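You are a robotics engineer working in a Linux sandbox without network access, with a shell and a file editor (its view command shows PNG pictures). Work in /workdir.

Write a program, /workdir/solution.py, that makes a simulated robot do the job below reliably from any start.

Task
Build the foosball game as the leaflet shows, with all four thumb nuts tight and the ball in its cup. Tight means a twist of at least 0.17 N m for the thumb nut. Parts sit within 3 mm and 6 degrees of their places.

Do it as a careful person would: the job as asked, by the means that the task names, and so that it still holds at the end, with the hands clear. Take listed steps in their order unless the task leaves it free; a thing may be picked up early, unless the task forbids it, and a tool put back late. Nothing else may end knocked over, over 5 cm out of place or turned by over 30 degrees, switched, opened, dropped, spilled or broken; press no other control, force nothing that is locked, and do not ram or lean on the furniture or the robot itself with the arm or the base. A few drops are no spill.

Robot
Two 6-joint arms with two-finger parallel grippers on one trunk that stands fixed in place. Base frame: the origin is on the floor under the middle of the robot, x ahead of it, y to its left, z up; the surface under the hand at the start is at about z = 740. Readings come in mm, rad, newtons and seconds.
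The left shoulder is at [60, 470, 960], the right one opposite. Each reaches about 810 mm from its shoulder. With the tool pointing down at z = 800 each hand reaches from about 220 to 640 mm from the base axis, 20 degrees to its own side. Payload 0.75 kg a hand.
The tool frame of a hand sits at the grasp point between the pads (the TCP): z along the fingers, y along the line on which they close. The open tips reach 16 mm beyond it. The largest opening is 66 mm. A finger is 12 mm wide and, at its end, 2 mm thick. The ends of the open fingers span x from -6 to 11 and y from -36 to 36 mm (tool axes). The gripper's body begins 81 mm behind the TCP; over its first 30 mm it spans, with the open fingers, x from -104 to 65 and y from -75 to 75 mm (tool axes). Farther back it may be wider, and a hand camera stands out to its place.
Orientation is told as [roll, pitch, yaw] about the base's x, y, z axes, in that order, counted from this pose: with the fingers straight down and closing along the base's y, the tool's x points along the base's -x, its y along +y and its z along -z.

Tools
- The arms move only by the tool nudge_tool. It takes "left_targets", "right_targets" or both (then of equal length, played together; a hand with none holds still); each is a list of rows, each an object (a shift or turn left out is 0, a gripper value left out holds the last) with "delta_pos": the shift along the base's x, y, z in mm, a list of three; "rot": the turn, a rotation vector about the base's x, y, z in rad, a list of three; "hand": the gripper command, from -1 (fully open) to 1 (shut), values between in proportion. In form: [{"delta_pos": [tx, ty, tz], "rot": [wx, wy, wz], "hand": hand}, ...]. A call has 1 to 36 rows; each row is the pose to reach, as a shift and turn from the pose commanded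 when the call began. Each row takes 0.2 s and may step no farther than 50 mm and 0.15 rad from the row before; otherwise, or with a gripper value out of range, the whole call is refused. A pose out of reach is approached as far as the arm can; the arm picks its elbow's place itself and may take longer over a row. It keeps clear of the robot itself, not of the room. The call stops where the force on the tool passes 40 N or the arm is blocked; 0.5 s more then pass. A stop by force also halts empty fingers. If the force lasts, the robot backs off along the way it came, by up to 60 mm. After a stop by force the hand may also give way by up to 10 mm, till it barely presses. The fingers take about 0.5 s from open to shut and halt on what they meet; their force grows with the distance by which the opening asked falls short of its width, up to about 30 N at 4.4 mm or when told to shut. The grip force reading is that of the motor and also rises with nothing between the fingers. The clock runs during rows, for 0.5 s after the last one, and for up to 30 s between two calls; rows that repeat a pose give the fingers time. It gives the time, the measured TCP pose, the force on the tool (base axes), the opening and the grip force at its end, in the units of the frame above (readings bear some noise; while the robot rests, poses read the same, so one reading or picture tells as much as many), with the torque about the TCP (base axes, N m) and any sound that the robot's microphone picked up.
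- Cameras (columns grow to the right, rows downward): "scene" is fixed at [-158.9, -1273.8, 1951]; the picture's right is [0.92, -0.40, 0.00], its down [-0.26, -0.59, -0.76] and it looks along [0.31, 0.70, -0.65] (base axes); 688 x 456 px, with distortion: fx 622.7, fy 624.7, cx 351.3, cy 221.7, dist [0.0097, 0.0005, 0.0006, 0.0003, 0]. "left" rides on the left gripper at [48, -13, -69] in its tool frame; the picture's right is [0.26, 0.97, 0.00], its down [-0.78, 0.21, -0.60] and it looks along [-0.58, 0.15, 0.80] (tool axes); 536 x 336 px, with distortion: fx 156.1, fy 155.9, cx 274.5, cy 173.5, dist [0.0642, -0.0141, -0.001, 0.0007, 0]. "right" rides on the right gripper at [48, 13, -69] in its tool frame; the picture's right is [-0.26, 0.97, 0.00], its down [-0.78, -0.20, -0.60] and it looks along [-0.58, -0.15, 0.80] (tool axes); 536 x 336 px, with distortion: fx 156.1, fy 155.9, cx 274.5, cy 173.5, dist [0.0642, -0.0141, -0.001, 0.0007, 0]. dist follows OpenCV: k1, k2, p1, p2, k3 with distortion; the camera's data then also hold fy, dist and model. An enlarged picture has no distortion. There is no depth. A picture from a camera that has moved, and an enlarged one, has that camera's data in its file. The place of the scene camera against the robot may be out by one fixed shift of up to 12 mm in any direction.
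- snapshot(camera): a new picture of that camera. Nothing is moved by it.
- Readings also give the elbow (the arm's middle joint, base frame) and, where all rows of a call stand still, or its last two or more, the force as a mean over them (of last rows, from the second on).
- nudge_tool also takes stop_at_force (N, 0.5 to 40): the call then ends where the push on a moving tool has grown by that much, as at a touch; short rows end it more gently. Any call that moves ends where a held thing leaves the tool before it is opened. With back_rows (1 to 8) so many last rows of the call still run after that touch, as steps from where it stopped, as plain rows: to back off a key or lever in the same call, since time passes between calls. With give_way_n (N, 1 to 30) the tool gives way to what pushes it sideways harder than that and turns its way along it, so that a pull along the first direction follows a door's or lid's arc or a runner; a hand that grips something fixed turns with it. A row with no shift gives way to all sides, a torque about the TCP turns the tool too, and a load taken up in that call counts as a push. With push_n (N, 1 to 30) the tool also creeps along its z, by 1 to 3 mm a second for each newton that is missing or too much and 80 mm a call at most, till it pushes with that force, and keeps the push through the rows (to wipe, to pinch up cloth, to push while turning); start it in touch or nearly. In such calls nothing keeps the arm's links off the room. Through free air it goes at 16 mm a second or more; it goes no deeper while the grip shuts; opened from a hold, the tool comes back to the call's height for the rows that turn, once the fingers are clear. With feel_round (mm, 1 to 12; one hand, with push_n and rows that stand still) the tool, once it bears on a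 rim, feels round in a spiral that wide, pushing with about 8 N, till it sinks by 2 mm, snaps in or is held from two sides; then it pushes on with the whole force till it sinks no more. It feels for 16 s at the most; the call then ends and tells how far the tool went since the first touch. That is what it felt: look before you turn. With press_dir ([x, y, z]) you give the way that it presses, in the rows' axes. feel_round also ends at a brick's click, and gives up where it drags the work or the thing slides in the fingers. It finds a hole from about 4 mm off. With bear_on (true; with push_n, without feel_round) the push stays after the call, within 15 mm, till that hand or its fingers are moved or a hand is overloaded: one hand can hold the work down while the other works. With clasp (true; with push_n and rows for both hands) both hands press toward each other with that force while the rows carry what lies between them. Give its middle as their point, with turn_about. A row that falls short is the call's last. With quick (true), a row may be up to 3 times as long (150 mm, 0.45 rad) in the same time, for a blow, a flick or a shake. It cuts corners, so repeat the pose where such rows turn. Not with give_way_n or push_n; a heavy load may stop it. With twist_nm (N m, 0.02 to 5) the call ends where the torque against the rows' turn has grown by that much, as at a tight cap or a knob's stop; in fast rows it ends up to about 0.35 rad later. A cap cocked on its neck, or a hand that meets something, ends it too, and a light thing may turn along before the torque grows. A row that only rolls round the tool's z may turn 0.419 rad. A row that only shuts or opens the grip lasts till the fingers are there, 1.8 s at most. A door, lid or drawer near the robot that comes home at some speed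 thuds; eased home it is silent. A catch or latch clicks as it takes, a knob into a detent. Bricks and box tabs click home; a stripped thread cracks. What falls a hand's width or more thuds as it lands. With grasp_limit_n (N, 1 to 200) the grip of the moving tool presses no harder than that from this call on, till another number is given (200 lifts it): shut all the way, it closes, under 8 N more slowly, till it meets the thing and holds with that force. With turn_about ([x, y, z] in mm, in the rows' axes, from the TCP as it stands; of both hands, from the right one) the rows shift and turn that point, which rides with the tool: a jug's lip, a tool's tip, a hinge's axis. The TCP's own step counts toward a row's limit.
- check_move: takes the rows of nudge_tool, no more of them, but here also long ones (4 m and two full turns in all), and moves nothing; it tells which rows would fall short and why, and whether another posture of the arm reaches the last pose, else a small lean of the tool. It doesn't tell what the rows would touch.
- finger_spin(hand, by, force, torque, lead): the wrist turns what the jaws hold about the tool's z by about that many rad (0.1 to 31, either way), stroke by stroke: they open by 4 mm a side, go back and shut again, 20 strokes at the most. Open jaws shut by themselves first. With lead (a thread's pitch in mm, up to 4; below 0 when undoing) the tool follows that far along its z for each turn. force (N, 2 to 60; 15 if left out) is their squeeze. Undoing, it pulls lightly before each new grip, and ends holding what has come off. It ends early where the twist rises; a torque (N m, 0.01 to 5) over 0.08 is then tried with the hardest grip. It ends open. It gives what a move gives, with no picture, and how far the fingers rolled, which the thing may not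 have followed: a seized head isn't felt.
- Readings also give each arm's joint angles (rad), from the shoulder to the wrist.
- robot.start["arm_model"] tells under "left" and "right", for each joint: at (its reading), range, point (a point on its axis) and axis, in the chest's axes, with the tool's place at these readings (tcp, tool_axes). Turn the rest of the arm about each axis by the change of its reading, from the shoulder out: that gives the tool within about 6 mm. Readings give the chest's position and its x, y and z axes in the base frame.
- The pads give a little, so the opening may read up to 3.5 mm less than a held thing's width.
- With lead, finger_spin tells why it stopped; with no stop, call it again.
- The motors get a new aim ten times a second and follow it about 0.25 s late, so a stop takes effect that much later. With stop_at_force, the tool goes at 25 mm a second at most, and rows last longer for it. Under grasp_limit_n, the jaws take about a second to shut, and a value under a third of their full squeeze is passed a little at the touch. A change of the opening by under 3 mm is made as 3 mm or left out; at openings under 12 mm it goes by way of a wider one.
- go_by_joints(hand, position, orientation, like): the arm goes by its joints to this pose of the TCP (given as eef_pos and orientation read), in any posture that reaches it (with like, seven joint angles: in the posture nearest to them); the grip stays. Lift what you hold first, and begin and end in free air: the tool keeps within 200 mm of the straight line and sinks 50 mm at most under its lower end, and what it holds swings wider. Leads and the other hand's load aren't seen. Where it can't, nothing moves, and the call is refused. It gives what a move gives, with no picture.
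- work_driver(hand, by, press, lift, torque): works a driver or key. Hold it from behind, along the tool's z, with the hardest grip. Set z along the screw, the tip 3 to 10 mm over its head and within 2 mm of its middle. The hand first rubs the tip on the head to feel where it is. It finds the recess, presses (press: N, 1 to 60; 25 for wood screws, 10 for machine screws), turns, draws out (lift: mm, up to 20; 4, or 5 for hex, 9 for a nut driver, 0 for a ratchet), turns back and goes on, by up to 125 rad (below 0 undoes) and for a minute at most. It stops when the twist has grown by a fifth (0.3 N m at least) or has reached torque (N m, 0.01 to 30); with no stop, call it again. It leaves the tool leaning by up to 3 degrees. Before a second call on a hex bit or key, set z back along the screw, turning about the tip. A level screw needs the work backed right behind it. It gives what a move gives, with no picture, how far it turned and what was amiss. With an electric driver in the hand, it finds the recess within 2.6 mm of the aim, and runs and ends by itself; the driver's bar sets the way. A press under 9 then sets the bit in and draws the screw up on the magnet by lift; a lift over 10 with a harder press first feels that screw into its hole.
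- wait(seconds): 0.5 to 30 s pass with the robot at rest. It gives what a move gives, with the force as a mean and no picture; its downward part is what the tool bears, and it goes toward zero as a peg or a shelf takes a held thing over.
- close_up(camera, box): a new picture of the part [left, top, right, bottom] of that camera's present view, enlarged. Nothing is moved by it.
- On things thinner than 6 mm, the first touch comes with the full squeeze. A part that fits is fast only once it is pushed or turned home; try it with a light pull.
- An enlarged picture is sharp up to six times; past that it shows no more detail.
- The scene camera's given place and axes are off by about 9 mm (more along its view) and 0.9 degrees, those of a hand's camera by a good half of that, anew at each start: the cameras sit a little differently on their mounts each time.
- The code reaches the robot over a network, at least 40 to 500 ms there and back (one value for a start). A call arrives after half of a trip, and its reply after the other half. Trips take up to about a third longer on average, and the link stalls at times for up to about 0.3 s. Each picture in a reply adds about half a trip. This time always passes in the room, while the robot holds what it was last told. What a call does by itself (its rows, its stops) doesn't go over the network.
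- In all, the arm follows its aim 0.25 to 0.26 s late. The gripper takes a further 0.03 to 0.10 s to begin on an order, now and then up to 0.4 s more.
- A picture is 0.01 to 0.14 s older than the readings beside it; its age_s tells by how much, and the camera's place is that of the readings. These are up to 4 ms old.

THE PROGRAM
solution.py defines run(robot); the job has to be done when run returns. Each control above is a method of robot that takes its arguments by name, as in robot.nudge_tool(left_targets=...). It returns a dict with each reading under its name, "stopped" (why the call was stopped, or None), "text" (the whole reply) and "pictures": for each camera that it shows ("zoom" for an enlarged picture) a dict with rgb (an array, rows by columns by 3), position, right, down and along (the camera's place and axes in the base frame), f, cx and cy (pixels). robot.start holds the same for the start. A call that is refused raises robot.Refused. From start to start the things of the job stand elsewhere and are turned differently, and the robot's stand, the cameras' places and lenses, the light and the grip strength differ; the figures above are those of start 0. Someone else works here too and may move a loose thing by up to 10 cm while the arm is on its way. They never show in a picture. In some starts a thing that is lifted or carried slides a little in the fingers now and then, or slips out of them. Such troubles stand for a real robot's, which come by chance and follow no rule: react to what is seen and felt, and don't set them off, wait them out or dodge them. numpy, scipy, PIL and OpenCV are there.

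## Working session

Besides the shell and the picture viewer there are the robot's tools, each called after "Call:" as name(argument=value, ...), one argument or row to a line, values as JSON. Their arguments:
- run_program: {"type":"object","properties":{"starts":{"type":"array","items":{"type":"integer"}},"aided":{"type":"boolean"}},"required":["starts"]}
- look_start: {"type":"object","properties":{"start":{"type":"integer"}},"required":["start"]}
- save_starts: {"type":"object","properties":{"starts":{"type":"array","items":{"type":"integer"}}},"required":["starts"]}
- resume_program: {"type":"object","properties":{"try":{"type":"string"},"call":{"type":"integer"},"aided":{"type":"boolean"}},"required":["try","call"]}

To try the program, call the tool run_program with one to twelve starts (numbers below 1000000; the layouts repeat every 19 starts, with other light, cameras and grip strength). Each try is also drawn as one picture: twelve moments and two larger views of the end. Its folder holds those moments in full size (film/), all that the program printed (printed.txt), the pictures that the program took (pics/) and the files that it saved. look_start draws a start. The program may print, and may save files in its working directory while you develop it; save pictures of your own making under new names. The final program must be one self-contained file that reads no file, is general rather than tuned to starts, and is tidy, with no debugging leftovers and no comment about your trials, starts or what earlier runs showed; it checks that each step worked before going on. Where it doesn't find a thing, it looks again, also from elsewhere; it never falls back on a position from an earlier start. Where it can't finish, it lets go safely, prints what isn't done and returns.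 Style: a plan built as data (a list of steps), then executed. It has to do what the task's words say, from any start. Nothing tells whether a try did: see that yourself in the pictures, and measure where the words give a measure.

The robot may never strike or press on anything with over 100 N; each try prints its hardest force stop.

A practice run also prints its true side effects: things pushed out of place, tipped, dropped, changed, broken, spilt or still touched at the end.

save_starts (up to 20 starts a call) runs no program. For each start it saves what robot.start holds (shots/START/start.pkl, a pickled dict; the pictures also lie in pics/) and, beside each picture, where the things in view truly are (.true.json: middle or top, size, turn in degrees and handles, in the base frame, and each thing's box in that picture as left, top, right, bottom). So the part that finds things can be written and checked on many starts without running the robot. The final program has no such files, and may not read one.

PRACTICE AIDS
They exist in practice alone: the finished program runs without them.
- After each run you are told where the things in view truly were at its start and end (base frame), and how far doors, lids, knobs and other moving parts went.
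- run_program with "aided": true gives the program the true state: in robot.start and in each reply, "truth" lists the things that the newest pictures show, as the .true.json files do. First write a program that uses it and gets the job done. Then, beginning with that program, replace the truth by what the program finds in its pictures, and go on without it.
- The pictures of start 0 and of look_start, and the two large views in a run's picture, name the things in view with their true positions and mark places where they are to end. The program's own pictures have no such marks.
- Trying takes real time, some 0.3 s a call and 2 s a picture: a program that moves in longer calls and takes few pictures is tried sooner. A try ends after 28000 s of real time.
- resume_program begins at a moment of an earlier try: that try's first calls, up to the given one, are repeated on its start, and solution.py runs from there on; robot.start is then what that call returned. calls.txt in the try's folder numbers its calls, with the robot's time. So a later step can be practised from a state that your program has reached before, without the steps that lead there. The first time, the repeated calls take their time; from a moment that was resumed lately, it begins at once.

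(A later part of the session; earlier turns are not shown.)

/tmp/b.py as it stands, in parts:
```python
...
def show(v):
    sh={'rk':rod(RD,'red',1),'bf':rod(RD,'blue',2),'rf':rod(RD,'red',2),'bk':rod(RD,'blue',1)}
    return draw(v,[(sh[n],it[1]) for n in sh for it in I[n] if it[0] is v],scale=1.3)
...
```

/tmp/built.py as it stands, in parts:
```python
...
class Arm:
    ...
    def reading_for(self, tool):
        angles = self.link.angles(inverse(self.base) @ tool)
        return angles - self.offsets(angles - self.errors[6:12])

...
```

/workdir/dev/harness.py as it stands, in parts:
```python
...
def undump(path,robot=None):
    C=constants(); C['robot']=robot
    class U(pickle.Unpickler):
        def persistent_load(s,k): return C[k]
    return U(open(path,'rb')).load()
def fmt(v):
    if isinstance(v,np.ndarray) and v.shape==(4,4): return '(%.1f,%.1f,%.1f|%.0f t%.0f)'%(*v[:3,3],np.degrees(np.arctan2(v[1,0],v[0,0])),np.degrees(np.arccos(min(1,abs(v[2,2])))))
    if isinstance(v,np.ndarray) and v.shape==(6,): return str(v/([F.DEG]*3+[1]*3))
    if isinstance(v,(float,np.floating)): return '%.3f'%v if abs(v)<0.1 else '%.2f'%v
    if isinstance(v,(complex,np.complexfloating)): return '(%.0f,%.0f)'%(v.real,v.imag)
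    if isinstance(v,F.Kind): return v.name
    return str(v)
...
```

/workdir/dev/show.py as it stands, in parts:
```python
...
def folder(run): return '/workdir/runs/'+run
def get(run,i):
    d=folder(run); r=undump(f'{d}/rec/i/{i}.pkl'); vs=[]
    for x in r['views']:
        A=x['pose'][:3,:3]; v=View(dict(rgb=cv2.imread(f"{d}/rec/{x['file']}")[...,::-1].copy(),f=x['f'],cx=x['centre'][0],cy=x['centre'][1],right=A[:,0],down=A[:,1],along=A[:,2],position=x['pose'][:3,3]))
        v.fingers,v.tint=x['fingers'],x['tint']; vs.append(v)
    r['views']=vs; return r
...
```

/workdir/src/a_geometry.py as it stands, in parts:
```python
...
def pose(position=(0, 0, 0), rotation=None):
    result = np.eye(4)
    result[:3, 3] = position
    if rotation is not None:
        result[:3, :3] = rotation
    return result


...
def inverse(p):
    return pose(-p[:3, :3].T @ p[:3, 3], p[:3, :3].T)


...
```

```bash
cd /workdir; cat src/n_hands.py
```

```text
# ---------------------------------------------------------------- taking, seating and screwing

HOVER = 45.0
STROKE, TIGHT, PRYING, NUT_FLATS = 2.8, 0.29, 0.235, 21.3


class Load:
    """A thing in a hand; `hold` is its pose in the tool's frame."""

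    def __init__(self, arm, thing, width):
        self.arm, self.thing, self.width = arm, thing, width
        self.hold, self.opening = inverse(arm.tool) @ thing.pose, OPEN

    @property
    def held(self):
        return bool(-4.5 < self.arm.opening - self.width < 2.5 and self.arm.opening > 1.5)

    def ends(self, poses, costs, relief):
        """The best of these poses for the thing as it sits in the fingers."""
        return Ends(self.arm, Grasps([inverse(self.hold)], [self.width], [0]), poses, costs, relief, steepest=55 * DEG)


class Belief:
    """How far a held thing may truly be from where it seems to be: shifts along its x and y, and a turn."""

    def __init__(self):
        self.errors = np.random.default_rng(0).standard_t(4, (2500, 3)) * (0.5, 0.5, 0.25 * DEG)
        self.weights = np.ones(len(self.errors))

    def chances(self, offsets, points):
        gaps = misses(offsets[:, None] + self.errors, points)
        return np.prod([0.5 - 0.5 * np.tanh((gap - point[4]) / 0.4) for gap, point in zip(gaps, points)], axis=0)

    def best(self, points):
        offsets = np.vstack([np.zeros(3), -self.errors[:300]])
        return offsets[np.argmax(self.chances(offsets, points) @ self.weights - 2 * np.abs(offsets) @ (1, 1, 100))]

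    def rule_out(self, offsets, points):
        self.weights *= np.prod(1 - 0.65 * self.chances(np.array(offsets), points), axis=0)
        self.weights /= self.weights.mean()


def round_about(point, size):
    """The corners of a flat box round a point."""
    return point + block((-size, -size, -0.3 * size), (size, size, 0.3 * size))


def offset_of(place):
    return np.r_[place[:2, 3], math.atan2(place[1, 0], place[0, 0])]


def misses(offsets, points):
    """By how much the points of a gate are off, in the directions that count, at these offsets."""
    x, y, yaw = np.moveaxis(offsets, -1, 0)
    return [np.hypot(along * (x - yaw * py), across * (y + yaw * px)) for px, py, along, across, _ in points]


def height_of(place, points):
    """How high the highest point of a gate is."""
    return apply(place, [(x, y, 0) for x, y, *_ in points])[:, 2].max()


class Hands(Scout):
    """The things that the hands can do."""

    def __init__(self, robot):
        super().__init__(robot)
        self.load = None

    def close_looks(self, arm, ahead, sizes):
        """A near view of what lies `ahead` of the fingers, and a wider one."""
        return [arm.look(round_about(apply(arm.tool, EZ * ahead), size)) for size in sizes]

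    def close_in(self, arm, tool, opening, slack):
        """Slides the open fingers to a pose along their length and shuts them."""
        way = tool[:3, 2]
        arm.grip(opening)
        arm.glide(shifted(tool, -way * 22), 12)
        for _ in range(3):
            arm.dip(shifted(tool, -way * 15), way)
            miss = apply(inverse(tool), apply(arm.tool, PAD)) - PAD + EZ * 15
            record("close in", None, miss=miss)
            if abs(miss[1]) < slack and abs(miss[0]) < 1.5:
                break
        arm.sink(15 - miss[2], way, 4)
        arm.grip(0)

    def let_go(self, arm, opening):
        arm.relax()
        arm.grip(opening)
        self.load = None
        arm.glide(arm.within_reach(arm.tool @ pose(-EZ * 32)), 8)

    # Taking.

    def hover(self, leg):
        """Looks at a thing from two places just before the grasp; tells whether it lies as the leg was planned for."""
        arm, thing, tool, relief = leg.arm, leg.thing, leg.tool, self.table.relief()
        before = roomiest(arm, [tool @ pose(-EZ * (HOVER + more)) for more in (0, 15, 30, 45)], relief)
        self.go(arm, beside(arm, before, 32, relief), opening=OPEN)
        views = [arm.look(round_about(apply(tool, EZ * 10), 50))]
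        self.go(arm, before)
        views += [arm.look(round_about(apply(tool, EZ * 10), size)) for size in (45, 160)[:1 + (thing.kind.shape.reach > 40)]]
        doubt = arm.doubt(thing.pose[:3, 3]) + loose_doubt(thing.kind, thing.pose, 5, 2.5, views[1].eye)
        if not self.refit(views, thing, doubt, 0.27):
            raise Trouble(f"the {thing.kind.name} is not as it was")
        return turns_from(thing.pose, leg.start) < 8 * DEG and norm((thing.pose - leg.start)[:3, 3]) < 7

    def take(self, leg):
        arm, thing = leg.arm, leg.thing
        self.close_in(arm, leg.tool, leg.openings[0], (leg.openings[0] - leg.width) / 6)
        thing.pose = thing.pose @ leg.taking
        self.load = Load(arm, thing, leg.width)
        record("shut", None, opening=arm.opening, miss=difference(arm.tool, thing.pose @ leg.grasp))
        if not self.load.held:
            raise Trouble(f"the fingers did not get the {thing.kind.name}")
        self.lift()
        self.sight_load(self.close_looks(arm, 12, (35, 160)), 3.0)

    def lift(self):
        """Lifts the held thing a little, and draws it out from under a rod or rail."""
        arm, thing, table = self.load.arm, self.load.thing, self.table
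        bulk = apply(arm.tool, np.vstack([opened(arm.opening), apply(self.load.hold, thing.kind.skin)])) + EZ * 10
        if thing.kind.shape.reach < 70 and Relief([other.body for other in table.seated.values()]).gap(bulk, 2) < 0:
            shifts = np.array([spin[:3, 0] * distance for distance in range(6, 66, 6) for spin in spins(12)])
            for shift in shifts[table.relief(thing).gap(bulk + shifts[:, None], 4) > 0][:1]:
                arm.glide(arm.within_reach(shifted(arm.tool, 1.2 * shift + EZ * 10)), 6)
        arm.glide(arm.within_reach(shifted(arm.tool, EZ * 28)), 6)

    def sight_load(self, views, slide):
        """Sees how the thing sits in the fingers; it has likely slid by about `slide`, but may have gone farther."""
        load = self.load
        thing, tool, best = load.thing, load.arm.tool, 0.0
        before, turns = tool @ load.hold, np.array([0.7, 2 if thing.kind.shape.reach > 30 else 0.7, 0.5])
        for size in (slide, 7.0) * load.held:
            thing.pose = before
            doubt = spread(turns * size, np.array([1, 0.4, 1]) * size, tool, apply(tool, PAD) - before[:3, 3])
            share = self.refit(views, thing, doubt)
            if share > best + 0.08:
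                best, load.hold = share, inverse(tool) @ thing.pose
            if best > 0.62:
                break
        thing.pose = tool @ load.hold
        if not best:
            raise Trouble(f"the {thing.kind.name} does not sit in the fingers as it should")

    # Putting down.

    def set_down(self, place, opening):
        """Puts the held thing down in a free spot, also if it is hard to make out in the fingers."""
        load = self.load
        arm, local = load.arm, inverse(self.table.cabinet.pose) @ place
        self.go(arm, arm.within_reach(shifted(place, EZ * 22) @ inverse(load.hold)), load)
        with contextlib.suppress(Trouble):
            if place[2, 3] > TABLE + WALL_TOP:
                place = self.sight_both(1.5) @ local
            else:
                self.sight_load(self.close_looks(arm, 12, (35, 160)), 1.5)
        arm.glide(shifted(place @ inverse(load.hold), EZ * 13), 8)
        arm.dip(shifted(place @ inverse(load.hold), EZ * 5))
        arm.sink((arm.tool @ load.hold)[2, 3] - place[2, 3] + 2.0)
        load.thing.pose = load.thing.kind.settled(place)[1]
        self.let_go(arm, opening)

    def sight_both(self, slide=0.8):
        """The cabinet's pose and the held thing's, both from the same pictures."""
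        arm = self.load.arm
        views = self.close_looks(arm, 16, (38, 160))
        self.sight_load(views, slide)
        return self.sight_cabinet(arm, views)

    def insert(self, step, end):
        """Brings the held thing over its seat, turned about like `end`, down through its gates, and lets it go."""
        load, table = self.load, self.table
        arm, kind = load.arm, load.thing.kind
        top = max([level for level, _ in kind.gates] + [3.0])
        for rise, freedom in ((20, math.pi), (10, 35 * DEG)):
            poses, costs = seatings(kind, table.cabinet.pose @ step.release)
            turns = turns_from(poses, end)
            ends = load.ends(poses, np.where(turns <= freedom, costs + turns, np.inf), table.relief(load.thing))
            if not ends.possible[0]:
                raise Trouble(f"the {kind.name} can't be seated as it is held")
            end, target = ends.pose[0], inverse(table.cabinet.pose) @ ends.pose[0]
            over = shifted(end, EZ * (top + rise)) @ inverse(load.hold)
            self.go(arm, arm.within_reach(over), load) if rise == 20 else arm.glide(over, 6)
            cabinet = self.sight_both(2.0)
        seat, roll, belief = levelled(target), inverse(levelled(target)) @ target, Belief()
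        if step.screwed:
            seat = shifted(seat, self.sight_error(cabinet, shifted(target, -EZ * step.above)))
            arm.glide(shifted(cabinet @ seat, EZ * (top + 10)) @ inverse(load.hold), 8)
            cabinet = self.sight_both()
        for level, points in kind.gates or [(0.0, [(0, 0, 1, 1, 1.5)])]:
            cabinet = self.pass_gate(cabinet, seat, roll, level, points, belief)
        self.lower(cabinet @ seat, -2.0 if kind.gates else 0.0)
        self.let_go(arm, ends.opening[0])

    def sight_error(self, cabinet, seat):
        """How far off the held nut appears, along the line of sight: it is set on the rail beside its seat to tell."""
        load = self.load
        arm = load.arm
        tool = max((cabinet @ shifted(seat, EX * 30 * side) @ inverse(load.hold) for side in SIDES), key=arm.room)
        arm.glide(shifted(tool, EZ * 19), 8)
        arm.dip(shifted(tool, EZ * 3))
        arm.sink(arm.tool[2, 3] - tool[2, 3] + 5)
        local = inverse(self.sight_both()) @ arm.tool
        sight = local[:3, :3] @ (arm.mount[:3, 3] - apply(load.hold, NUT.shape.high * EZ))
        height = (local @ load.hold)[2, 3] - seat[2, 3]
        record("sounded", None, height=height)
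        arm.glide(shifted(tool, EZ * 19), 8)
        return sight / sight[2] * np.clip(height, -2.5, 2.5)

    def lower(self, seat, height):
        """Sinks the held thing toward a height over its seat, as long as it follows."""
        arm = self.load.arm
        while True:
            left = (inverse(seat) @ arm.tool @ self.load.hold)[2, 3] - height
            if left < 0.3:
                return
            before = arm.tool[2, 3]
            arm.sink(min(left, 12), step=3)
            if left <= 12 or before - arm.tool[2, 3] < 6:
                return

    def pass_gate(self, cabinet, seat, roll, level, points, belief):
        """Tries the likeliest aims in turn until the held thing sinks below a gate's level."""
        load = self.load
        arm = load.arm

        def now():
            return inverse(cabinet @ seat) @ arm.tool @ load.hold

        self.lower(cabinet @ seat, level + 10)
        for _ in range(28):
            aim = belief.best(points)
            for _ in range(5):
                arm.dip(cabinet @ seat @ flat_pose(*aim[:2], level + 2.5, aim[2]) @ roll @ inverse(load.hold))
                tried = offset_of(now())
                record("dip", None, aim=aim, tried=tried, height=now()[2, 3] - level)
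                chance, best = belief.chances(np.array([tried, aim]), points) @ belief.weights
                if chance > 0.55 * best:
                    break
            if max(misses(tried - aim, points)) > 3.5:
                break
            if not level:
                return cabinet
            arm.sink(now()[2, 3] - level + 4.5)
            record("peck", None, height=now()[2, 3] - level, offset=offset_of(now()))
            cabinet = self.sight_both()
            record("seen", None, height=height_of(now(), points) - level, offset=offset_of(now()))
            depth, seen = level - height_of(now(), points), offset_of(now())
            if depth > 1.6 and max(misses(seen, points)) < (1.1 * depth if load.thing.kind is NUT else 5):
                return cabinet
            belief.rule_out([(tried + seen) / 2, seen], points)
        raise Trouble(f"the {load.thing.kind.name} would not go in")

    def is_seated(self, step, thing, arm=None):
        """Looks from two sides whether a thing sits where it should; first from where `arm` let it go."""
        table, kind = self.table, thing.kind
        seat = table.cabinet.pose @ (step.release if step.screwed else step.seat)
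        thing.pose = min(seat @ kind.twins, key=lambda twin: turns_from(twin, thing.pose))
        local = inverse(table.cabinet.pose) @ thing.pose
        ends = np.outer((-1, 1), EX * min(kind.shape.high[0], 80))
        slants = [thing.pose[:3, :3] @ (x, y, -1) for y in (-0.8, 0.8, -0.5, 0.5) for x in (0, -0.4, 0.4)]
        sightings = []
        for _ in range(2):
            if arm and not sightings:
                arm.grip(OPEN)
                views = self.close_looks(arm, 45, (45, 160))
            else:
                arm = self.face(apply(thing.pose, ends + kind.shape.high * EZ), 190, directions=slants, blockers=table.bodies(thing))
                if not arm:
                    break
                views = [arm.look(thing.corners(25)), arm.look(table.cabinet.corners())]
            sightings.append((views, self.sight_cabinet(arm, views)))
            slants.sort(key=lambda slant: unit(slant) @ unit(thing.middle - views[0].eye))
        views = [view for sighting in sightings for view in self.anchored(*sighting)]
        thing.pose = wanted = table.cabinet.pose @ local
        shows = self.refit(views, thing, spread(2, 2.5) + kind.sway(wanted))
        miss = (apply(thing.pose, ends) - apply(wanted, ends)) @ wanted[:3, :3]
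        miss[:, 2] -= np.clip(miss[:, 2], -step.above * step.screwed, 0)
        record("seated", None, miss=miss.round(1).tolist())
        if not shows or (np.abs(miss) > kind.play).any():
            return False
        table.loose.remove(thing)
        table.seated[step] = thing
        return True

    # Screwing.

    def grip_nut(self, arm, step, nut):
        """Centres the open fingers round a nut on its stud and shuts them; tells its height over its seat."""
        views = self.close_looks(arm, arm.tool[2, 3] - nut.pose[2, 3] - 8, (30, 120))
        cabinet = self.sight_cabinet(arm, views)
        nut.pose = cabinet @ shifted(step.seat, EZ * (nut.pose[2, 3] - TABLE - RAIL_TOP))
        shows = self.refit(views, nut, spread(0.5, (0.7, 0.7, 1.2)))
        x, y, height = apply(inverse(cabinet @ step.seat), nut.pose[:3, 3])
        if not shows or math.hypot(x, y) > 2.5:
            self.table.loose.append(self.table.seated.pop(step))
            raise Trouble("the nut is not on its stud")
        tool = pose(nut.pose[:3, 3] + EZ * NUT_GRIP, swing(arm.tool[:3, 2], -EZ) @ arm.tool[:3, :3])
        nut.pose = self.table.cabinet.pose @ shifted(step.seat, EZ * height)
        if arm.tool[2, 3] > tool[2, 3] + 10:
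            arm.glide(shifted(tool, EZ * 8), 8, opening=38)
        for _ in range(3):
            if norm(arm.tool[:2, 3] - tool[:2, 3]) < 0.8 and abs(arm.tool[2, 3] - tool[2, 3]) < 1.2:
                break
            arm.dip(tool)
        arm.grip(0)
        record("nut", None, height=height, miss=difference(arm.tool, tool), opening=arm.opening)
        if not 18 < arm.opening < 26:
            raise Trouble("the fingers did not get the nut")
        return height

    def tighten(self, step):
        """Turns a nut down stroke by stroke, and then slowly until it takes the twist that counts as tight."""
        nut, bound = self.table.seated[step], False
        over = pose(nut.pose[:3, 3] + EZ * (NUT_GRIP + 24), DOWN)
        arm = max(self.arms, key=lambda a: min(a.link.longest - norm(a.link.wrist(over) - a.link.shoulder), 25) - 5 * (a in self.parked))
        over = over @ flat_pose(0, 0, 0, wrap(-STROKE - arm.reading_for(over)[5]))
        self.go(arm, arm.within_reach(over), opening=OPEN)
        for _ in range(18):
            height = self.grip_nut(arm, step, nut)
            careful = bound or height < 1.7
            tight = careful and self.wring(arm)
            if not careful:
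                bound = bool(arm.roll(STROKE - arm.read[5], 0.4, 0.9, twist_nm=0.14)["stopped"])
                record("stroke", None, stopped=bound, angle=arm.read[5], moment=arm.reply[f"{arm.side}_moment"])
            arm.relax()
            arm.grip(38)
            if tight or bound:
                arm.glide(arm.within_reach(pose(nut.pose[:3, 3] + EZ * (NUT_GRIP + 24), arm.tool[:3, :3])), 8)
            else:
                arm.sink(-5, step=5)
            if tight and height < 2.2:
                nut.pose = self.table.cabinet.pose @ step.seat
                return
            arm.roll(-STROKE - arm.read[5], 0.4)
        raise Trouble("the nut does not get tight")

    def wring(self, arm):
        """Turns a gripped nut step by step, in smaller ones while it binds; tells whether it got tight.

        With a weak grip the nut's corners pry the fingers open before the full twist shows.
        """
        twists, narrowest = [0.0, 0.0], arm.opening
        while arm.read[5] < STROKE - 0.15 and len(twists) < 60 and arm.opening > NUT_FLATS - 0.7:
            angle = min(0.1 if max(twists[-6:]) > 0.15 else 0.35, STROKE - arm.read[5])
            twists.append(arm.roll(angle, 0.4)[f"{arm.side}_moment"][2])
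            narrowest = min(narrowest, arm.opening)
            record("wring", None, twist=twists[-1], opening=arm.opening)
            if sorted(twists[-4:])[-2] > (PRYING if arm.opening > narrowest + 0.55 else TIGHT) or twists[-1] > 1.6 * TIGHT:
                return True
        return False

    # Centring.

    def sight_creep(self, step):
        """How far a seated rod has slid from the middle."""
        table, rod = self.table, self.table.seated[step]
        arm = self.face(rod.corners(), 240)
        if not arm:
            raise Trouble(f"no camera can be turned on the {step.title}")
        views = [arm.look(rod.corners(20)), arm.look(table.cabinet.corners())]
        views = self.anchored(views, self.sight_cabinet(arm, views))
        rod.pose = seat = table.cabinet.pose @ step.seat
        if not self.refit(views, rod, spread(0.2, (5.5, 0.4, 0.4), seat)):
            raise Trouble(f"the {step.title} does not show in its slots")
        record("creep", None, creep=apply(inverse(seat), rod.pose[:3, 3]))
        return apply(inverse(seat), rod.pose[:3, 3])[0]

    def slide(self, step, distance):
        """Takes hold of a seated rod and slides it along its slots."""
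        table, rod = self.table, self.table.seated[step]
        picks = {arm: Ends(arm, grasps_of(rod.kind), rod.pose[None], 0.0, table.relief(rod), margin=8.0) for arm in self.arms}
        leg = min((Leg(arm, rod, pick, pick, True) for arm, pick in picks.items()), key=lambda leg: leg.cost)
        if not np.isfinite(leg.cost):
            raise Trouble(f"no hand reaches the {step.title}")
        arm, places = leg.arm, []
        self.hover(leg)
        self.close_in(arm, leg.tool, leg.openings[0], 1.0)
        for _ in range(12):
            seat = self.sight_cabinet(arm, self.close_looks(arm, 16, (160,))) @ step.seat
            places.append(apply(inverse(seat) @ arm.tool, PAD)[0])
            left = distance - (places[-1] - places[0])
            record("slid", None, left=left)
            if abs(left) < 0.8:
                break
            arm.sink(np.clip(0.7 * left, -2.5, 2.5), seat[:3, 0], 3)
        self.let_go(arm, leg.openings[0])

    def centre(self, step):
        """Slides a rod back to the middle if it has crept along its slots."""
        for _ in range(3):
            creep = self.sight_creep(step)
            if abs(creep) < 1.7:
                return
            self.slide(step, -creep)
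        if abs(self.sight_creep(step)) > 2.2:
            raise Trouble(f"the {step.title} can't be brought to the middle")

    # Towing.

    def grip_pin(self, pin, shift):
        """Takes hold of a stud or pin so that the hand can draw it by this shift."""
        table, choices = self.table, []
        top = table.cabinet.pose @ pose(PINS[pin])
        for arm in self.arms:
            _, tools, costs = Ends(arm, grasps_of(PIN), top @ PIN.twins, 0.0, table.relief()).all
            room = arm.room(pose(shift) @ tools)
            costs = costs + np.maximum(0, 1.5 - room / 12) + 0.3 * (arm in self.parked) + 0.4 * carried(tools, PAD[None])[:, 0, 2]
            choices += [(cost, arm, tool) for cost, tool in zip(costs, tools)]
        cost, arm, tool = min(choices, key=lambda choice: choice[0], default=(np.inf, None, None))
        if not np.isfinite(cost):
            raise Trouble("no hand can take hold of the cabinet")
        local = inverse(table.cabinet.pose) @ tool
        self.go(arm, arm.within_reach(tool @ pose(-EZ * HOVER)), opening=30)
        cabinet = self.sight_cabinet(arm, self.close_looks(arm, HOVER + 16, (45, 160)), 5)
        self.close_in(arm, cabinet @ local, 17, 2.0)
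        for _ in range(3):
            if arm.opening > 8:
                arm.grip(17)
                arm.dip(shifted(arm.tool, EZ * 2.5))
                arm.grip(0)
        record("pin", None, opening=arm.opening)
        if not 2.5 < arm.opening < 8:
            raise Trouble("the fingers did not get the pin")
        return arm

    def station(self, firm, later):
        """Draws the cabinet, pull by pull, to where the firm needs are met, and the later ones as far as can be."""
        table, arm, held, series = self.table, None, None, []
        for made in range(45):
            series = plan_tow(table, self.arms, firm, later, made, held, series)
            if not series:
                break
            pin, heading, steps = series.pop(0)
            series = [[pin, heading, steps - 2]] * (steps > 2) + series
            way = turn(EZ * heading * DEG) @ EX * TOW_STEP
            shift = way * min(steps, 2)
            if pin != held or arm.room(shifted(arm.tool, shift)) < 0:
                if arm:
                    self.let_go(arm, 17)
                arm, held = self.grip_pin(pin, way * steps), pin
                level = arm.tool
            before = arm.tool[:3, 3]
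            arm.haul(arm.within_reach(pose(np.r_[before[:2], level[2, 3]] + shift, level[:3, :3])))
            gone = arm.tool[:3, 3] - before
            centre, yaw = towed(*station_of(table.cabinet.pose), flat(PINS[pin]), flat(gone))
            table.move_cabinet(flat_pose(centre[0].real, centre[0].imag, TABLE, yaw[0]))
            record("pull", None, pin=pin, shift=shift, gone=gone, opening=arm.opening, to=table.cabinet.pose)
            if arm.opening > 2.5:
                self.sight_cabinet(arm, self.close_looks(arm, 30, (200,)), 6)
            else:
                self.let_go(arm, 17)
                self.locate_cabinet()
                arm = held = None
        if arm:
            self.let_go(arm, 17)
```

```bash
cd /workdir; cat dev/tr.sh dev/lg.sh; for k in 35 40; do echo "=== $k"; dev/tr.sh 049_start$k 9; done
```

```text
#!/bin/bash
# tr.sh RUN [lines before] [first] [last]: the lines before each trouble
d=/workdir/runs/$1
grep -v "${SKIP:-dipped\|hauled\|kept\|CHECKP}" $d/log.txt | sed 's/at=//; s/count=[0-9.]* //; s/stopped in row.*grew.*/TWIST/; s/quality=/q=/; s/share=/s=/; s/kind=//; s/  */ /g; s/-0\. /0 /g; s/ t[0-9]* / /; s/text=//' | cut -c1-${W:-140} | awk -v B=${2:-5} -v F=${3:-1} -v L=${4:-99} '{buf[NR]=$0} / trouble /{n++; if(n>=F&&n<=L){for(i=(NR-B>last?NR-B:last+1);i<=NR;i++)print buf[i]; print "--"}; last=NR}'
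#!/bin/bash
# lg.sh RUN [from] [to] : compact log
d=/workdir/runs/$1
awk -v a=${2:-0} -v b=${3:-99999} '{c=substr($1,2)+0; if(c>=a&&c<=b)print}' $d/log.txt | grep -v ' cabinet share=0.[789]' | grep -v "${SKIP:-dipped}" | sed 's/at=//; s/count=[0-9.]* //; s/stopped in row.*grew.*one/TWIST/; s/quality=/q=/; s/share=/s=/; s/kind=//; s/  */ /g; s/-0\. /0 /g' | cut -c1-${W:-170}
=== 35
c260 peck height=-2.49 offset=[ 3.6 3.88 -0.01]
c262 #84 goal s=0.84 weakest=0.82 (426.6,22.3,817.7|-91 t6)
c262 #85 cabinet s=0.75 (432.6,177.3,739.0|-92 t0)
c262 seen height=-3.04 offset=[ 3.18 -0.89 0.01]
c266 dip aim=[0.02 0.03 0. ] tried=[ 0.23 14.28 -0.01] height=23.85
c267 dip aim=[0.02 0.03 0. ] tried=[ 0.02 13.92 -0.01] height=23.32
c268 dip aim=[0.02 0.03 0. ] tried=[-0.29 14.16 -0.01] height=23.03
c269 dip aim=[0.02 0.03 0. ] tried=[-0.41 14.06 -0.02] height=22.42
c270 dip aim=[0.02 0.03 0. ] tried=[-0.52 14.06 -0.01] height=22.13
c270 trouble the goal would not go in
--
c516 #171 cabinet s=0.83 (425.3,169.9,738.9|-91 t0)
c516 reviewed goal s=0.89 shows=True
c516 reviewed goal s=0.83 shows=True
c516 reviewed red forward rod s=0.77 shows=True
c516 reviewed red keeper rod s=0.74 shows=True
c516 reviewed blue forward rod s=0.79 shows=True
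c516 reviewed blue keeper rod s=0.77 shows=True
c522 #173 refound rail q=0.030 (577.1,-91.1,752.2|-5 t2)
c528 #175 refound rail q=0.030 (577.1,-91.1,752.2|-5 t2)
c528 trouble the rail is not where it was
--
c571 #207 refound thumb nut q=0.81 (475.0,-261.8,742.9|48 t31)
c571 #208 thumb nut s=0.75 weakest=0.76 (475.0,-261.9,742.7|48 t31)
c571 #210 refound thumb nut q=0.56 (449.0,-203.5,742.0|-118 t19)
c571 #211 thumb nut s=0.73 weakest=0.73 (449.1,-203.4,741.8|-118 t18)
c571 #213 refound thumb nut q=0.030 (467.2,-172.4,747.3|-8 t2)
c571 #215 refound thumb nut q=0.85 (423.9,-265.0,740.5|9 t8)
c571 #216 thumb nut s=0.82 weakest=0.84 (424.3,-264.8,740.5|9 t9)
c571 leg arm=right cost=6.45 last=True start=(526.5,-153.3,768.9|177 t34) end=(345.7,143.0,837.1|-91 t36)
c576 #218 rail s=0.39 weakest=0.33 (562.3,-153.6,752.4|0 t15)
c576 trouble the rail is not as it was
--
c589 #223 rail s=0.61 weakest=0.39 (544.6,-197.5,764.1|7 t6)
c589 #225 refound thumb nut q=0.43 (466.2,-297.9,752.0|88 t54)
c589 #227 refound thumb nut q=0.52 (437.6,-231.1,745.0|113 t16)
c589 #228 thumb nut s=0.68 weakest=0.64 (437.5,-231.3,744.8|113 t16)
c589 #230 refound thumb nut q=0.58 (414.5,-311.9,730.2|-6 t7)
c589 #231 thumb nut s=0.90 weakest=0.91 (414.2,-312.1,729.8|-6 t7)
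c589 #234 refound ball q=0.67 (519.9,-258.3,758.0|-7 t0)
c589 leg arm=right cost=5.59 last=True start=(515.1,-200.7,776.6|-171 t41) end=(346.2,143.4,837.1|-91 t36)
c594 #235 rail s=0.21 weakest=0.12 (556.3,-194.7,753.9|10 t10)
c594 trouble the rail is not as it was
--
c600 #236 cabinet s=0.000 (425.8,170.0,740.0|-91 t0)
c601 reply stopped=stopped in row 6 (right hand): the force on the tool passed its limit at 40 N (the readings are from after the stop); the
c601 trouble the right arm was stopped: stopped in row 6 (right hand): the force on the tool passed its limit at 40 N (the readings are from
--
=== 40
c625 dip aim=[-0.05 -0.21 0 ] tried=[ 0.13 -0.73 0. ] height=2.57
c626 peck height=-2.44 offset=[1.02 0.31 0. ]
c628 #185 rail s=0.72 weakest=0.70 (276.5,62.3,841.2|69 t1)
c628 #186 cabinet s=0.91 (350.2,32.7,739.7|-111 t0)
c628 seen height=-1.67 offset=[ 1.02 0.56 0 ]
c635 #187 cabinet s=0.87 (350.2,32.7,739.6|-111 t0)
c639 #188 cabinet s=0.88 (349.6,32.2,739.9|-111 t0)
c639 #189 rail s=0.44 weakest=0.38 (273.1,62.2,821.2|69 t0)
c639 seated miss=[[0.7, 3.3, -1.4], [0.7, 3.1, -0.2]]
c639 trouble the rail is not in its seat
--
c1533 reviewed rail s=0.85 shows=True
c1533 reviewed red score bar s=0.75 shows=True
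c1533 reviewed blue score bar s=0.84 shows=True
c1538 leg arm=right cost=2.19 last=True start=(534.9,-313.7,768.7|169 t8) end=(332.6,-46.3,825.8|-128 t9)
c1542 #410 ball s=0.78 weakest=0.76 (533.7,-314.2,756.0|-12 t3)
c1545 close in miss=[-0.35 0.84 -1.42]
c1547 shut opening=17.70 miss=[-0.29 -0.45 1.22 1.77 -0.48 -1.38]
c1550 #411 ball s=0.84 weakest=0.84 (533.2,-315.9,780.1|169 t4)
c1551 reply stopped=stopped in row 15 (right hand): the arm was blocked (hand on something outside); the commanded pose is now the measured 
c1551 trouble the right arm was stopped: stopped in row 15 (right hand): the arm was blocked (hand on something outside); the commanded pose
--
c1591 #420 ball s=0.82 weakest=0.85 (576.7,-344.3,776.7|-39 t0)
c1594 #421 ball s=0.80 weakest=0.75 (305.8,63.4,843.6|-122 t0)
c1594 #422 cabinet s=0.69 (357.1,141.0,740.4|-32 t0)
c1597 #423 ball s=0.88 weakest=0.89 (305.4,63.2,844.4|-122 t0)
c1597 #424 cabinet s=0.72 (357.4,141.3,740.4|-32 t0)
c1599 dip aim=[0. 0. 0.] tried=[-15.97 -2.28 0. ] height=29.02
c1600 dip aim=[0. 0. 0.] tried=[-15.21 -1.67 0 ] height=29.01
c1601 dip aim=[0. 0. 0.] tried=[-13.93 -1.37 0. ] height=29.11
c1602 reply stopped=stopped in row 5 (right hand): the force on the tool passed its limit at 44 N (the readings are from after the stop); th
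c1602 trouble the right arm was stopped: stopped in row 5 (right hand): the force on the tool passed its limit at 44 N (the readings are fro
--
```

```bash
cd /workdir; W=150 SKIP='hauled\|kept' dev/lg.sh 049_start35 240 272 | tail -45; python3 dev/show.py 049_start35 84,173,175,218,235 0.75
```

```text
c242 t426 dipped miss=[ 0.23 -0.1 0.01 0.39 -0.27 0.08] joints=[-0.12 -0.07 0.11 0.19 -0.24 -0.21] side=[-1, 1, 1, -1, -1, 1] bias=[-0.16 -0.09 -0.35 
c242 t426 close in miss=[ 0.23 -0.41 -0.01]
c244 t429 shut opening=31.80 miss=[ 0.1 0.12 -0.04 0.13 -0.06 -0.95]
c247 t431 #77 goal s=0.79 weakest=0.78 (524.5,-293.5,774.5|-179 t10)
c250 t436 #78 goal s=0.77 weakest=0.75 (424.7,19.1,842.9|-92 t1)
c253 t438 #80 goal s=0.81 weakest=0.80 (429.3,27.3,832.6|-91 t1)
c255 t441 dipped miss=[ 0.23 -0.08 -0.17 -0.39 -0.31 3.18] joints=[ 0. -0.62 0.63 0.03 -0.2 0.22] side=[1, -1, 1, 1, -1, 1] bias=[-0.05 0.19 -0.78 0.0
c255 t441 dip aim=[0. 0. 0.] tried=[ 0.13 -0.31 0 ] height=5.69
c256 t443 peck height=0.35 offset=[ 0.25 -0.67 0 ]
c258 t443 #82 goal s=0.79 weakest=0.77 (425.7,25.1,821.0|-92 t1)
c258 t443 seen height=0.47 offset=[ 0.15 -1.79 0. ]
c259 t445 dipped miss=[-0.18 0.07 -0.04 0.13 -2.33 -1.7 ] joints=[-0.12 -0.55 1.37 -0.05 -0.64 0.07] side=[1, 1, 1, 1, -1, 1] bias=[-0.05 0.59 -1.18 0
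c259 t445 dip aim=[ 0.25 0.09 0 ] tried=[ 2.74 0.23 0 ] height=0.80
c260 t447 peck height=-2.49 offset=[ 3.6 3.88 -0.01]
c262 t447 #84 goal s=0.84 weakest=0.82 (426.6,22.3,817.7|-91 t6)
c262 t447 seen height=-3.04 offset=[ 3.18 -0.89 0.01]
c266 t453 dipped miss=[ 1.11 -1.8 -0.65 12.55 -1.59 21.2 ] joints=[-0.8 -1.3 -1.12 -0.94 0.53 -0.16] side=[1, 1, 1, -1, -1, 1] bias=[ 0.02 0.92 -2. 0.
c266 t453 dip aim=[0.02 0.03 0. ] tried=[ 0.23 14.28 -0.01] height=23.85
c267 t455 dipped miss=[ 1.16 -1.52 -0.86 12.44 -1.39 20.7 ] joints=[-0.85 -1.08 -1.53 -0.64 0.84 -0.16] side=[1, 1, 1, -1, -1, 1] bias=[ 0.22 1.24 -1.
c267 t455 dip aim=[0.02 0.03 0. ] tried=[ 0.02 13.92 -0.01] height=23.32
c268 t457 dipped miss=[ 1.37 -1.69 -0.82 12.55 -1.28 20.38] joints=[-0.85 -1.29 -1.01 -0.76 0.29 0.04] side=[1, 1, 1, -1, -1, 1] bias=[ 0.44 1.51 -1.3
c268 t457 dip aim=[0.02 0.03 0. ] tried=[-0.29 14.16 -0.01] height=23.03
c269 t458 dipped miss=[ 1.43 -1.58 -1.04 12.55 -1.19 19.79] joints=[-0.87 -1.15 -1.19 -0.65 0.4 0.18] side=[1, 1, 1, -1, -1, 1] bias=[ 0.65 1.83 -1.08
c269 t458 dip aim=[0.02 0.03 0. ] tried=[-0.41 14.06 -0.02] height=22.42
c270 t460 dipped miss=[ 1.43 -1.69 -0.92 12.45 -1.08 19.48] joints=[-0.83 -1.22 -0.98 -0.77 0.18 0.2 ] side=[1, 1, 1, -1, -1, 1] bias=[ 0.87 2.12 -0.7
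c270 t460 dip aim=[0.02 0.03 0. ] tried=[-0.52 14.06 -0.01] height=22.13
c270 t460 trouble text=the goal would not go in
```

View /tmp/m.png

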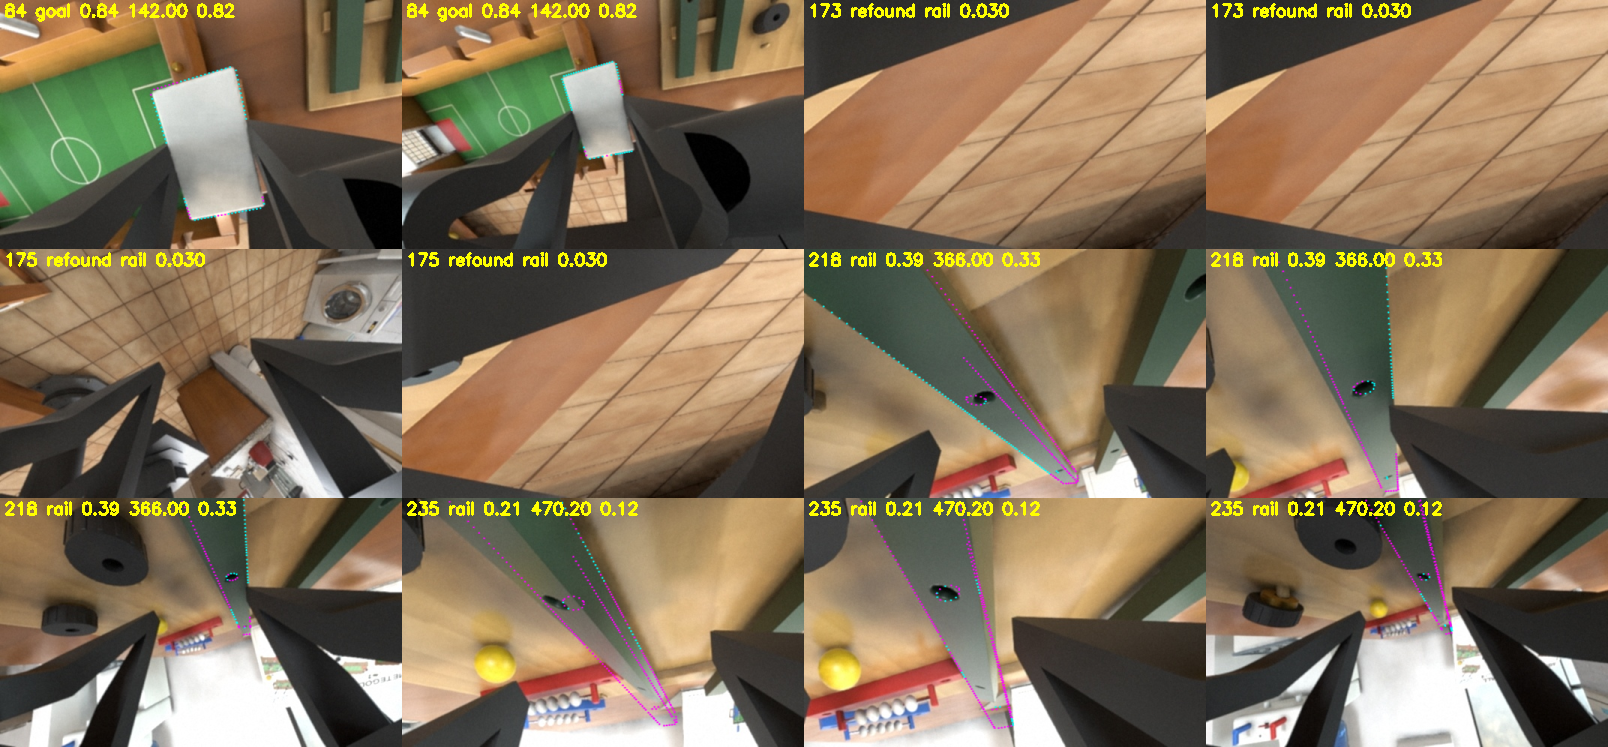

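```bash
cd /workdir; cat src/g_kinematics.py; sed -n 510,535p runs/049_start35/calls.txt | tr '\n' ';'; echo; W=170 SKIP='hauled' dev/lg.sh 049_start35 500 560 | cut -c1-130 | head -50;  python3 - <<'E'
import sys; sys.argv=['x']; exec(open('/workdir/dev/show.py').read().split("if __name__")[0])
run='049_start35'
cks=sorted(int(x.split('ck')[-1][:-4]) for x in glob.glob(folder(run)+'/ck*')); print(cks)
for c in cks:
    b=undump(folder(run)+'/ck%d.pkl'%c)
    for a in b.arms[1:]: print(c,a.side,'slack',a.slack/DEG*[DEG,DEG,DEG,1,1,1]/[DEG,DEG,DEG,1,1,1],'bias',a.bias/DEG,'read',a.read,a.reply.get(a.side+'_joint angles'))
b=undump(folder(run)+'/ck%d.pkl'%[c for c in cks if c<520][-1]); a=b.arms[1]
for i in (171,172,174,176,177,178,179):
    r=get(run,i)
    for v in r['views']: print(i,r['tag'],fmt(v.pose),a.reading_for(v.pose@inverse(a.mount)))
E
```

```text
# ---------------------------------------------------------------- arm geometry

class Linkage:
    """The six joints of an arm: base, shoulder, elbow, forearm roll, wrist pitch, wrist roll."""

    def __init__(self, model, chest):
        points = np.array(model["point"], float)
        self.shoulder = points[1] + np.round(chest)
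        self.upper, self.fore = norm(points[3] - points[1]), norm(points[5] - points[3])
        self.hand = norm(model["tcp"] - points[5])
        self.roll_limit, self.longest = model["range"][6][1] - 0.08, self.upper + self.fore - 9

    def wrist(self, tool):
        return tool[..., :3, 3] - self.hand * tool[..., :3, 2]

    def angles(self, tool):
        """Joint angles for one tool pose or an array of them, elbow up."""
        x, y, z = np.moveaxis(self.wrist(tool) - self.shoulder, -1, 0)
        base, rise = np.arctan2(y, x), np.arctan2(z, np.hypot(x, y))
        span = np.minimum(np.sqrt(x * x + y * y + z * z), self.upper + self.fore - 1e-3)
        excess = self.upper ** 2 - self.fore ** 2
        upper = rise + np.arccos(np.clip((span ** 2 + excess) / (2 * self.upper * span), -1, 1))
        fore = rise - np.arccos(np.clip((span ** 2 - excess) / (2 * self.fore * span), -1, 1))
        side = np.stack([-np.sin(base), np.cos(base), 0 * base], -1)
        ahead = np.stack([np.cos(fore) * np.cos(base), np.cos(fore) * np.sin(base), np.sin(fore)], -1)
        fingers = tool[..., :3, 2]
        hinge = unit(np.cross(ahead, fingers))
        twist = np.arctan2((np.cross(side, hinge) * ahead).sum(-1), (side * hinge).sum(-1))
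        pitch = np.arccos(np.clip((ahead * fingers).sum(-1), -1, 1))
        roll = np.arctan2((hinge * tool[..., :3, 0]).sum(-1), (hinge * tool[..., :3, 1]).sum(-1))
        return np.stack([base, -upper, upper - fore, twist, pitch, roll], -1)

    def room(self, angles):
        """How well these angles can be reached, roughly in mm to spare; below 0 they cannot."""
        span = np.sqrt(self.upper ** 2 + self.fore ** 2 + 2 * self.upper * self.fore * np.cos(angles[..., 2]))
        return np.minimum.reduce([self.longest - span, span - 170, (-0.19 - angles[..., 1]) * 150,
                                  (angles[..., 4] - 0.3) * 150, (2.1 - angles[..., 4]) * 150,
                                  (self.roll_limit - np.abs(angles[..., 5])) * 150,
                                  (1.7 - np.abs(angles[..., 3])) * 150, (1.8 - np.abs(angles[..., 0])) * 150])

    def chain(self, angles):
        """The tool pose, and each joint's axis and a point on it."""
        rotation, point, axes, points = np.eye(3), self.shoulder.copy(), [], []
        for angle, axis, length in zip(angles, (EZ, EY, EY, EX, EY, EX), (0, self.upper, self.fore, 0, self.hand, 0)):
            axes.append(rotation @ axis)
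            points.append(point)
            rotation = rotation @ turn(axis * angle)
            point = point + length * rotation[:, 0]
        return pose(point, rotation @ turn(EY * math.pi / 2)), np.array(axes), np.array(points)

    def tool(self, angles):
        return self.chain(angles)[0]

    def sag(self, angles):
        """Gravity's torque on each joint, in kg m."""
        tool, axes, points = self.chain(angles)
        masses = ((0.8, 1, (points[1] + points[2]) / 2), (0.7, 2, (points[2] + points[4]) / 2),
                  (0.8, 5, tool[:3, 3] - 110 * tool[:3, 2] - 10 * tool[:3, 0]))
        torque = np.zeros(6)
        for mass, last, centre in masses:
            torque[:last + 1] += mass * np.cross(centre - points, axes)[:last + 1, 2]
        return torque / 1000
510 816.0 s nudge_tool;511 816.1 s close_up;512 818.9 s nudge_tool;513 819.9 s nudge_tool;514 821.3 s nudge_tool;515 826.3 s nudge_tool;516 826.4 s close_up;517 830.7 s nudge_tool;518 831.7 s nudge_tool;519 832.5 s nudge_tool;520 832.6 s close_up;521 833.4 s nudge_tool;522 833.5 s close_up;523 834.9 s nudge_tool;524 837.0 s nudge_tool;525 837.1 s close_up;526 838.6 s nudge_tool;527 839.6 s nudge_tool;528 839.6 s close_up;529 841.2 s nudge_tool;530 841.9 s nudge_tool;531 843.5 s nudge_tool;532 851.4 s nudge_tool;533 856.7 s nudge_tool;534 856.8 s close_up;535 862.1 s nudge_tool;
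c504 t810 dipped miss=[-0.58 -0.19 -0.32 -0.22 -0.58 -1.13] joints=[ 0.14 -0.1 0.43 -0.59 -0.67 0.77] side=[1, 1, 1, 1, -1, 1] bia
c504 t810 close in miss=[0.74 0.16 1.1 ]
c506 t812 pin opening=4.80
c510 t816 pull pin=5 shift=[-15. -25.98 0. ] gone=[-15.25 -23.69 -0.51] opening=4.80 to=(425.7,170.5,740.0|-91 t0)
c511 t816 series total=49.59 series=[]
c516 t826 reviewed goal s=0.89 shows=True
c516 t826 reviewed goal s=0.83 shows=True
c516 t826 reviewed red forward rod s=0.77 shows=True
c516 t826 reviewed red keeper rod s=0.74 shows=True
c516 t826 reviewed blue forward rod s=0.79 shows=True
c516 t826 reviewed blue keeper rod s=0.77 shows=True
c522 t833 #172 kept rail q=0.000 (577.1,-91.1,752.2|-5 t2)
c522 t833 #173 refound rail q=0.030 (577.1,-91.1,752.2|-5 t2)
c528 t840 #174 kept rail q=0.000 (577.1,-91.1,752.2|-5 t2)
c528 t840 #175 refound rail q=0.030 (577.1,-91.1,752.2|-5 t2)
c528 t840 trouble text=the rail is not where it was
c536 t862 #177 tile 
c539 t865 #178 tile 
c542 t868 #179 tile 
c544 t870 #180 tile 
c547 t879 #181 tile 
c550 t881 #182 tile 
c553 t887 #183 tile 
c555 t890 #184 tile 
c555 t890 found rail q=0.93 pose=(575.9,-130.7,748.9|-5 t15)
c555 t890 found thumb nut q=0.90 pose=(483.6,-238.3,739.3|6 t14)
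c555 t890 found thumb nut q=0.89 pose=(439.1,-232.5,738.0|5 t14)
c555 t890 found thumb nut q=0.88 pose=(466.5,-171.6,741.4|-7 t4)
c555 t890 found thumb nut q=0.82 pose=(400.0,-295.6,761.7|11 t16)
c555 t890 found red score bar q=0.73 pose=(607.7,-224.3,745.2|-95 t6)
c555 t890 found blue score bar q=0.72 pose=(685.0,-273.9,746.8|-136 t3)
c555 t890 found rail q=0.71 pose=(605.1,-93.0,753.5|-5 t7)
c555 t890 found ball q=0.66 pose=(533.8,-224.0,754.0|-8 t0)
c555 t890 found rack q=0.78 pose=(571.8,481.9,736.7|-6 t1)
c555 t890 found tray q=0.78 pose=(567.1,-178.1,738.9|-5 t0)
c555 t890 series total=50.35 series=[]
c557 t917 reviewed goal s=0.89 shows=True
c557 t917 reviewed goal s=0.87 shows=True
c557 t917 reviewed red forward rod s=0.77 shows=True
c557 t917 reviewed red keeper rod s=0.73 shows=True
c557 t917 reviewed blue forward rod s=0.78 shows=True
c557 t917 reviewed blue keeper rod s=0.77 shows=True
[62, 223, 341, 381, 420, 459, 498, 672, 746, 935, 1105, 1264, 1415, 1469, 1571, 1611]
62 right slack [ 0.11 -0.09  0.05  0.07  0.16 -0.02] bias [-0.1  -0.04 -0.36  0.01  0.14 -0.04] read [-0.26 -1.92  2.01  0.01  1.46 -0.3 ] [-0.26, -0.545, 0.0, 2.206, 0.014, 1.463, -0.3]
223 right slack [ 0.05  0.03  0.11 -0.05 -0.09  0.04] bias [-0.2  -0.28  0.06  0.22 -0.05 -0.24] read [-0.25 -1.93  2.02  0.01  1.46 -0.29] [-0.255, -0.552, 0.0, 2.217, 0.009, 1.459, -0.291]
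341 right slack [-0.05  0.02 -0.05 -0.09  0.13 -0.18] bias [ 3. -3. -3.  3. -3. -3.] read [-0.42 -0.55  0.45 -0.55  1.9   2.77] [-0.422, 0.827, 0.0, 0.644, -0.55, 1.897, 2.772]
381 right slack [-0.05  0.02 -0.05 -0.09  0.13 -0.18] bias [ 3. -3. -3.  3. -3. -3.] read [-0.42 -0.55  0.45 -0.55  1.9   2.77] [-0.422, 0.827, 0.0, 0.644, -0.55, 1.897, 2.772]
420 right slack [-0.05  0.02 -0.05 -0.09  0.13 -0.18] bias [ 3. -3. -3.  3. -3. -3.] read [-0.42 -0.55  0.45 -0.55  1.9   2.77] [-0.422, 0.827, 0.0, 0.644, -0.55, 1.897, 2.772]
459 right slack [-0.05  0.02 -0.05 -0.09  0.13 -0.18] bias [ 3. -3. -3.  3. -3. -3.] read [-0.42 -0.55  0.45 -0.55  1.9   2.77] [-0.422, 0.827, 0.0, 0.644, -0.55, 1.897, 2.772]
498 right slack [-0.05  0.02 -0.05 -0.09  0.13 -0.18] bias [ 3. -3. -3.  3. -3. -3.] read [-0.42 -0.55  0.45 -0.55  1.9   2.77] [-0.422, 0.827, 0.0, 0.644, -0.55, 1.897, 2.772]
672 right slack [-0.04 -0.2   0.37  0.14 -0.09 -0.17] bias [ 0.07  0.26 -0.88 -0.03  0.1  -0.37] read [-0.27 -1.92  2.01  0.01  1.48 -0.31] [-0.271, -0.543, 0.0, 2.197, 0.012, 1.478, -0.304]
746 right slack [-0.02  0.09 -0.11 -0.   -0.01 -0.11] bias [ 0.24 -0.1  -0.32  0.05 -0.05 -0.26] read [-0.28 -1.92  2.01  0.02  1.47 -0.32] [-0.276, -0.543, 0.0, 2.203, 0.017, 1.47, -0.314]
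935 right slack [ 0.05 -0.11  0.23  0.03 -0.15  0.03] bias [ 0.15  0.06 -0.5  -0.34  0.04 -0.21] read [-0.27 -1.92  2.01  0.01  1.47 -0.31] [-0.274, -0.545, 0.0, 2.204, 0.01, 1.468, -0.311]
1105 right slack [-0.04  0.06 -0.08  0.02  0.05 -0.07] bias [ 0.22 -0.1  -0.23 -0.2  -0.15 -0.12] read [-0.27 -1.92  2.01  0.01  1.47 -0.31] [-0.272, -0.543, 0.0, 2.204, 0.009, 1.473, -0.312]
1264 right slack [-0.03  0.11 -0.19 -0.02  0.13 -0.14] bias [ 0.3  -0.14 -0.1  -0.17 -0.21 -0.02] read [-0.28 -1.92  2.01  0.01  1.47 -0.31] [-0.276, -0.548, 0.0, 2.208, 0.01, 1.468, -0.311]
1415 right slack [-0.   -0.19  0.43  0.28 -0.28 -0.26] bias [ 0.   -0.02 -0.4  -0.14 -0.21 -0.37] read [-0.27 -1.92  2.01  0.02  1.46 -0.31] [-0.271, -0.538, 0.0, 2.197, 0.012, 1.47, -0.307]
1469 right slack [-0.11 -0.21  0.34  0.14  0.12 -0.03] bias [-0.23  0.42 -1.27  0.32  0.39 -1.15] read [ 0.65 -0.64  0.68  0.63  1.37 -1.93] [0.656, 0.742, 0.0, 0.869, 0.63, 1.37, -1.929]
1571 right slack [-0.04 -0.15  0.28  0.02 -0.03 -0.08] bias [ 0.18  0.41 -1.32 -0.18  0.7  -0.23] read [-0.27 -1.91  1.98  0.01  1.49 -0.31] [-0.272, -0.529, 0.0, 2.175, 0.01, 1.492, -0.305]
1611 right slack [-0.02 -0.26  0.45  0.1  -0.1  -0.09] bias [ 0.1   0.35 -1.01  0.11  0.69 -0.59] read [-0.28 -1.92  2.    0.03  1.48 -0.32] [-0.278, -0.536, 0.0, 2.183, 0.023, 1.484, -0.318]
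171 cabinet (328.1,241.7,1060.9|69 t51) [ 1.2  -0.31  0.01 -0.26  1.98  1.16]
172 kept (549.7,-777.2,1044.0|-119 t56) [-0.43 -0.35  0.02 -0.59  2.11  2.72]
172 kept (549.7,-777.2,1044.0|-119 t56) [-0.43 -0.35  0.02 -0.59  2.11  2.72]
174 kept (500.0,-741.0,1046.6|-109 t49) [-0.41 -0.97  1.13 -0.54  1.43  2.86]
174 kept (538.3,-793.2,1045.6|-122 t55) [-0.46 -0.44  0.17 -0.55  2.04  2.77]
176 cabinet (313.0,61.1,1068.3|-71 t27) [ 1.18 -0.83  0.83  0.02  1.12 -2.54]
177 tile (261.1,-58.4,1119.7|166 t74) [ 1.11 -1.23  1.2   0.06  0.92 -0.55]
178 tile (245.7,-208.7,1078.0|162 t68) [ 0.96 -1.63  1.79  0.05  0.83 -0.65]
179 tile (327.1,-231.4,1144.3|171 t42) [ 0.79 -1.33  1.23 -0.01  1.52 -0.92]
```

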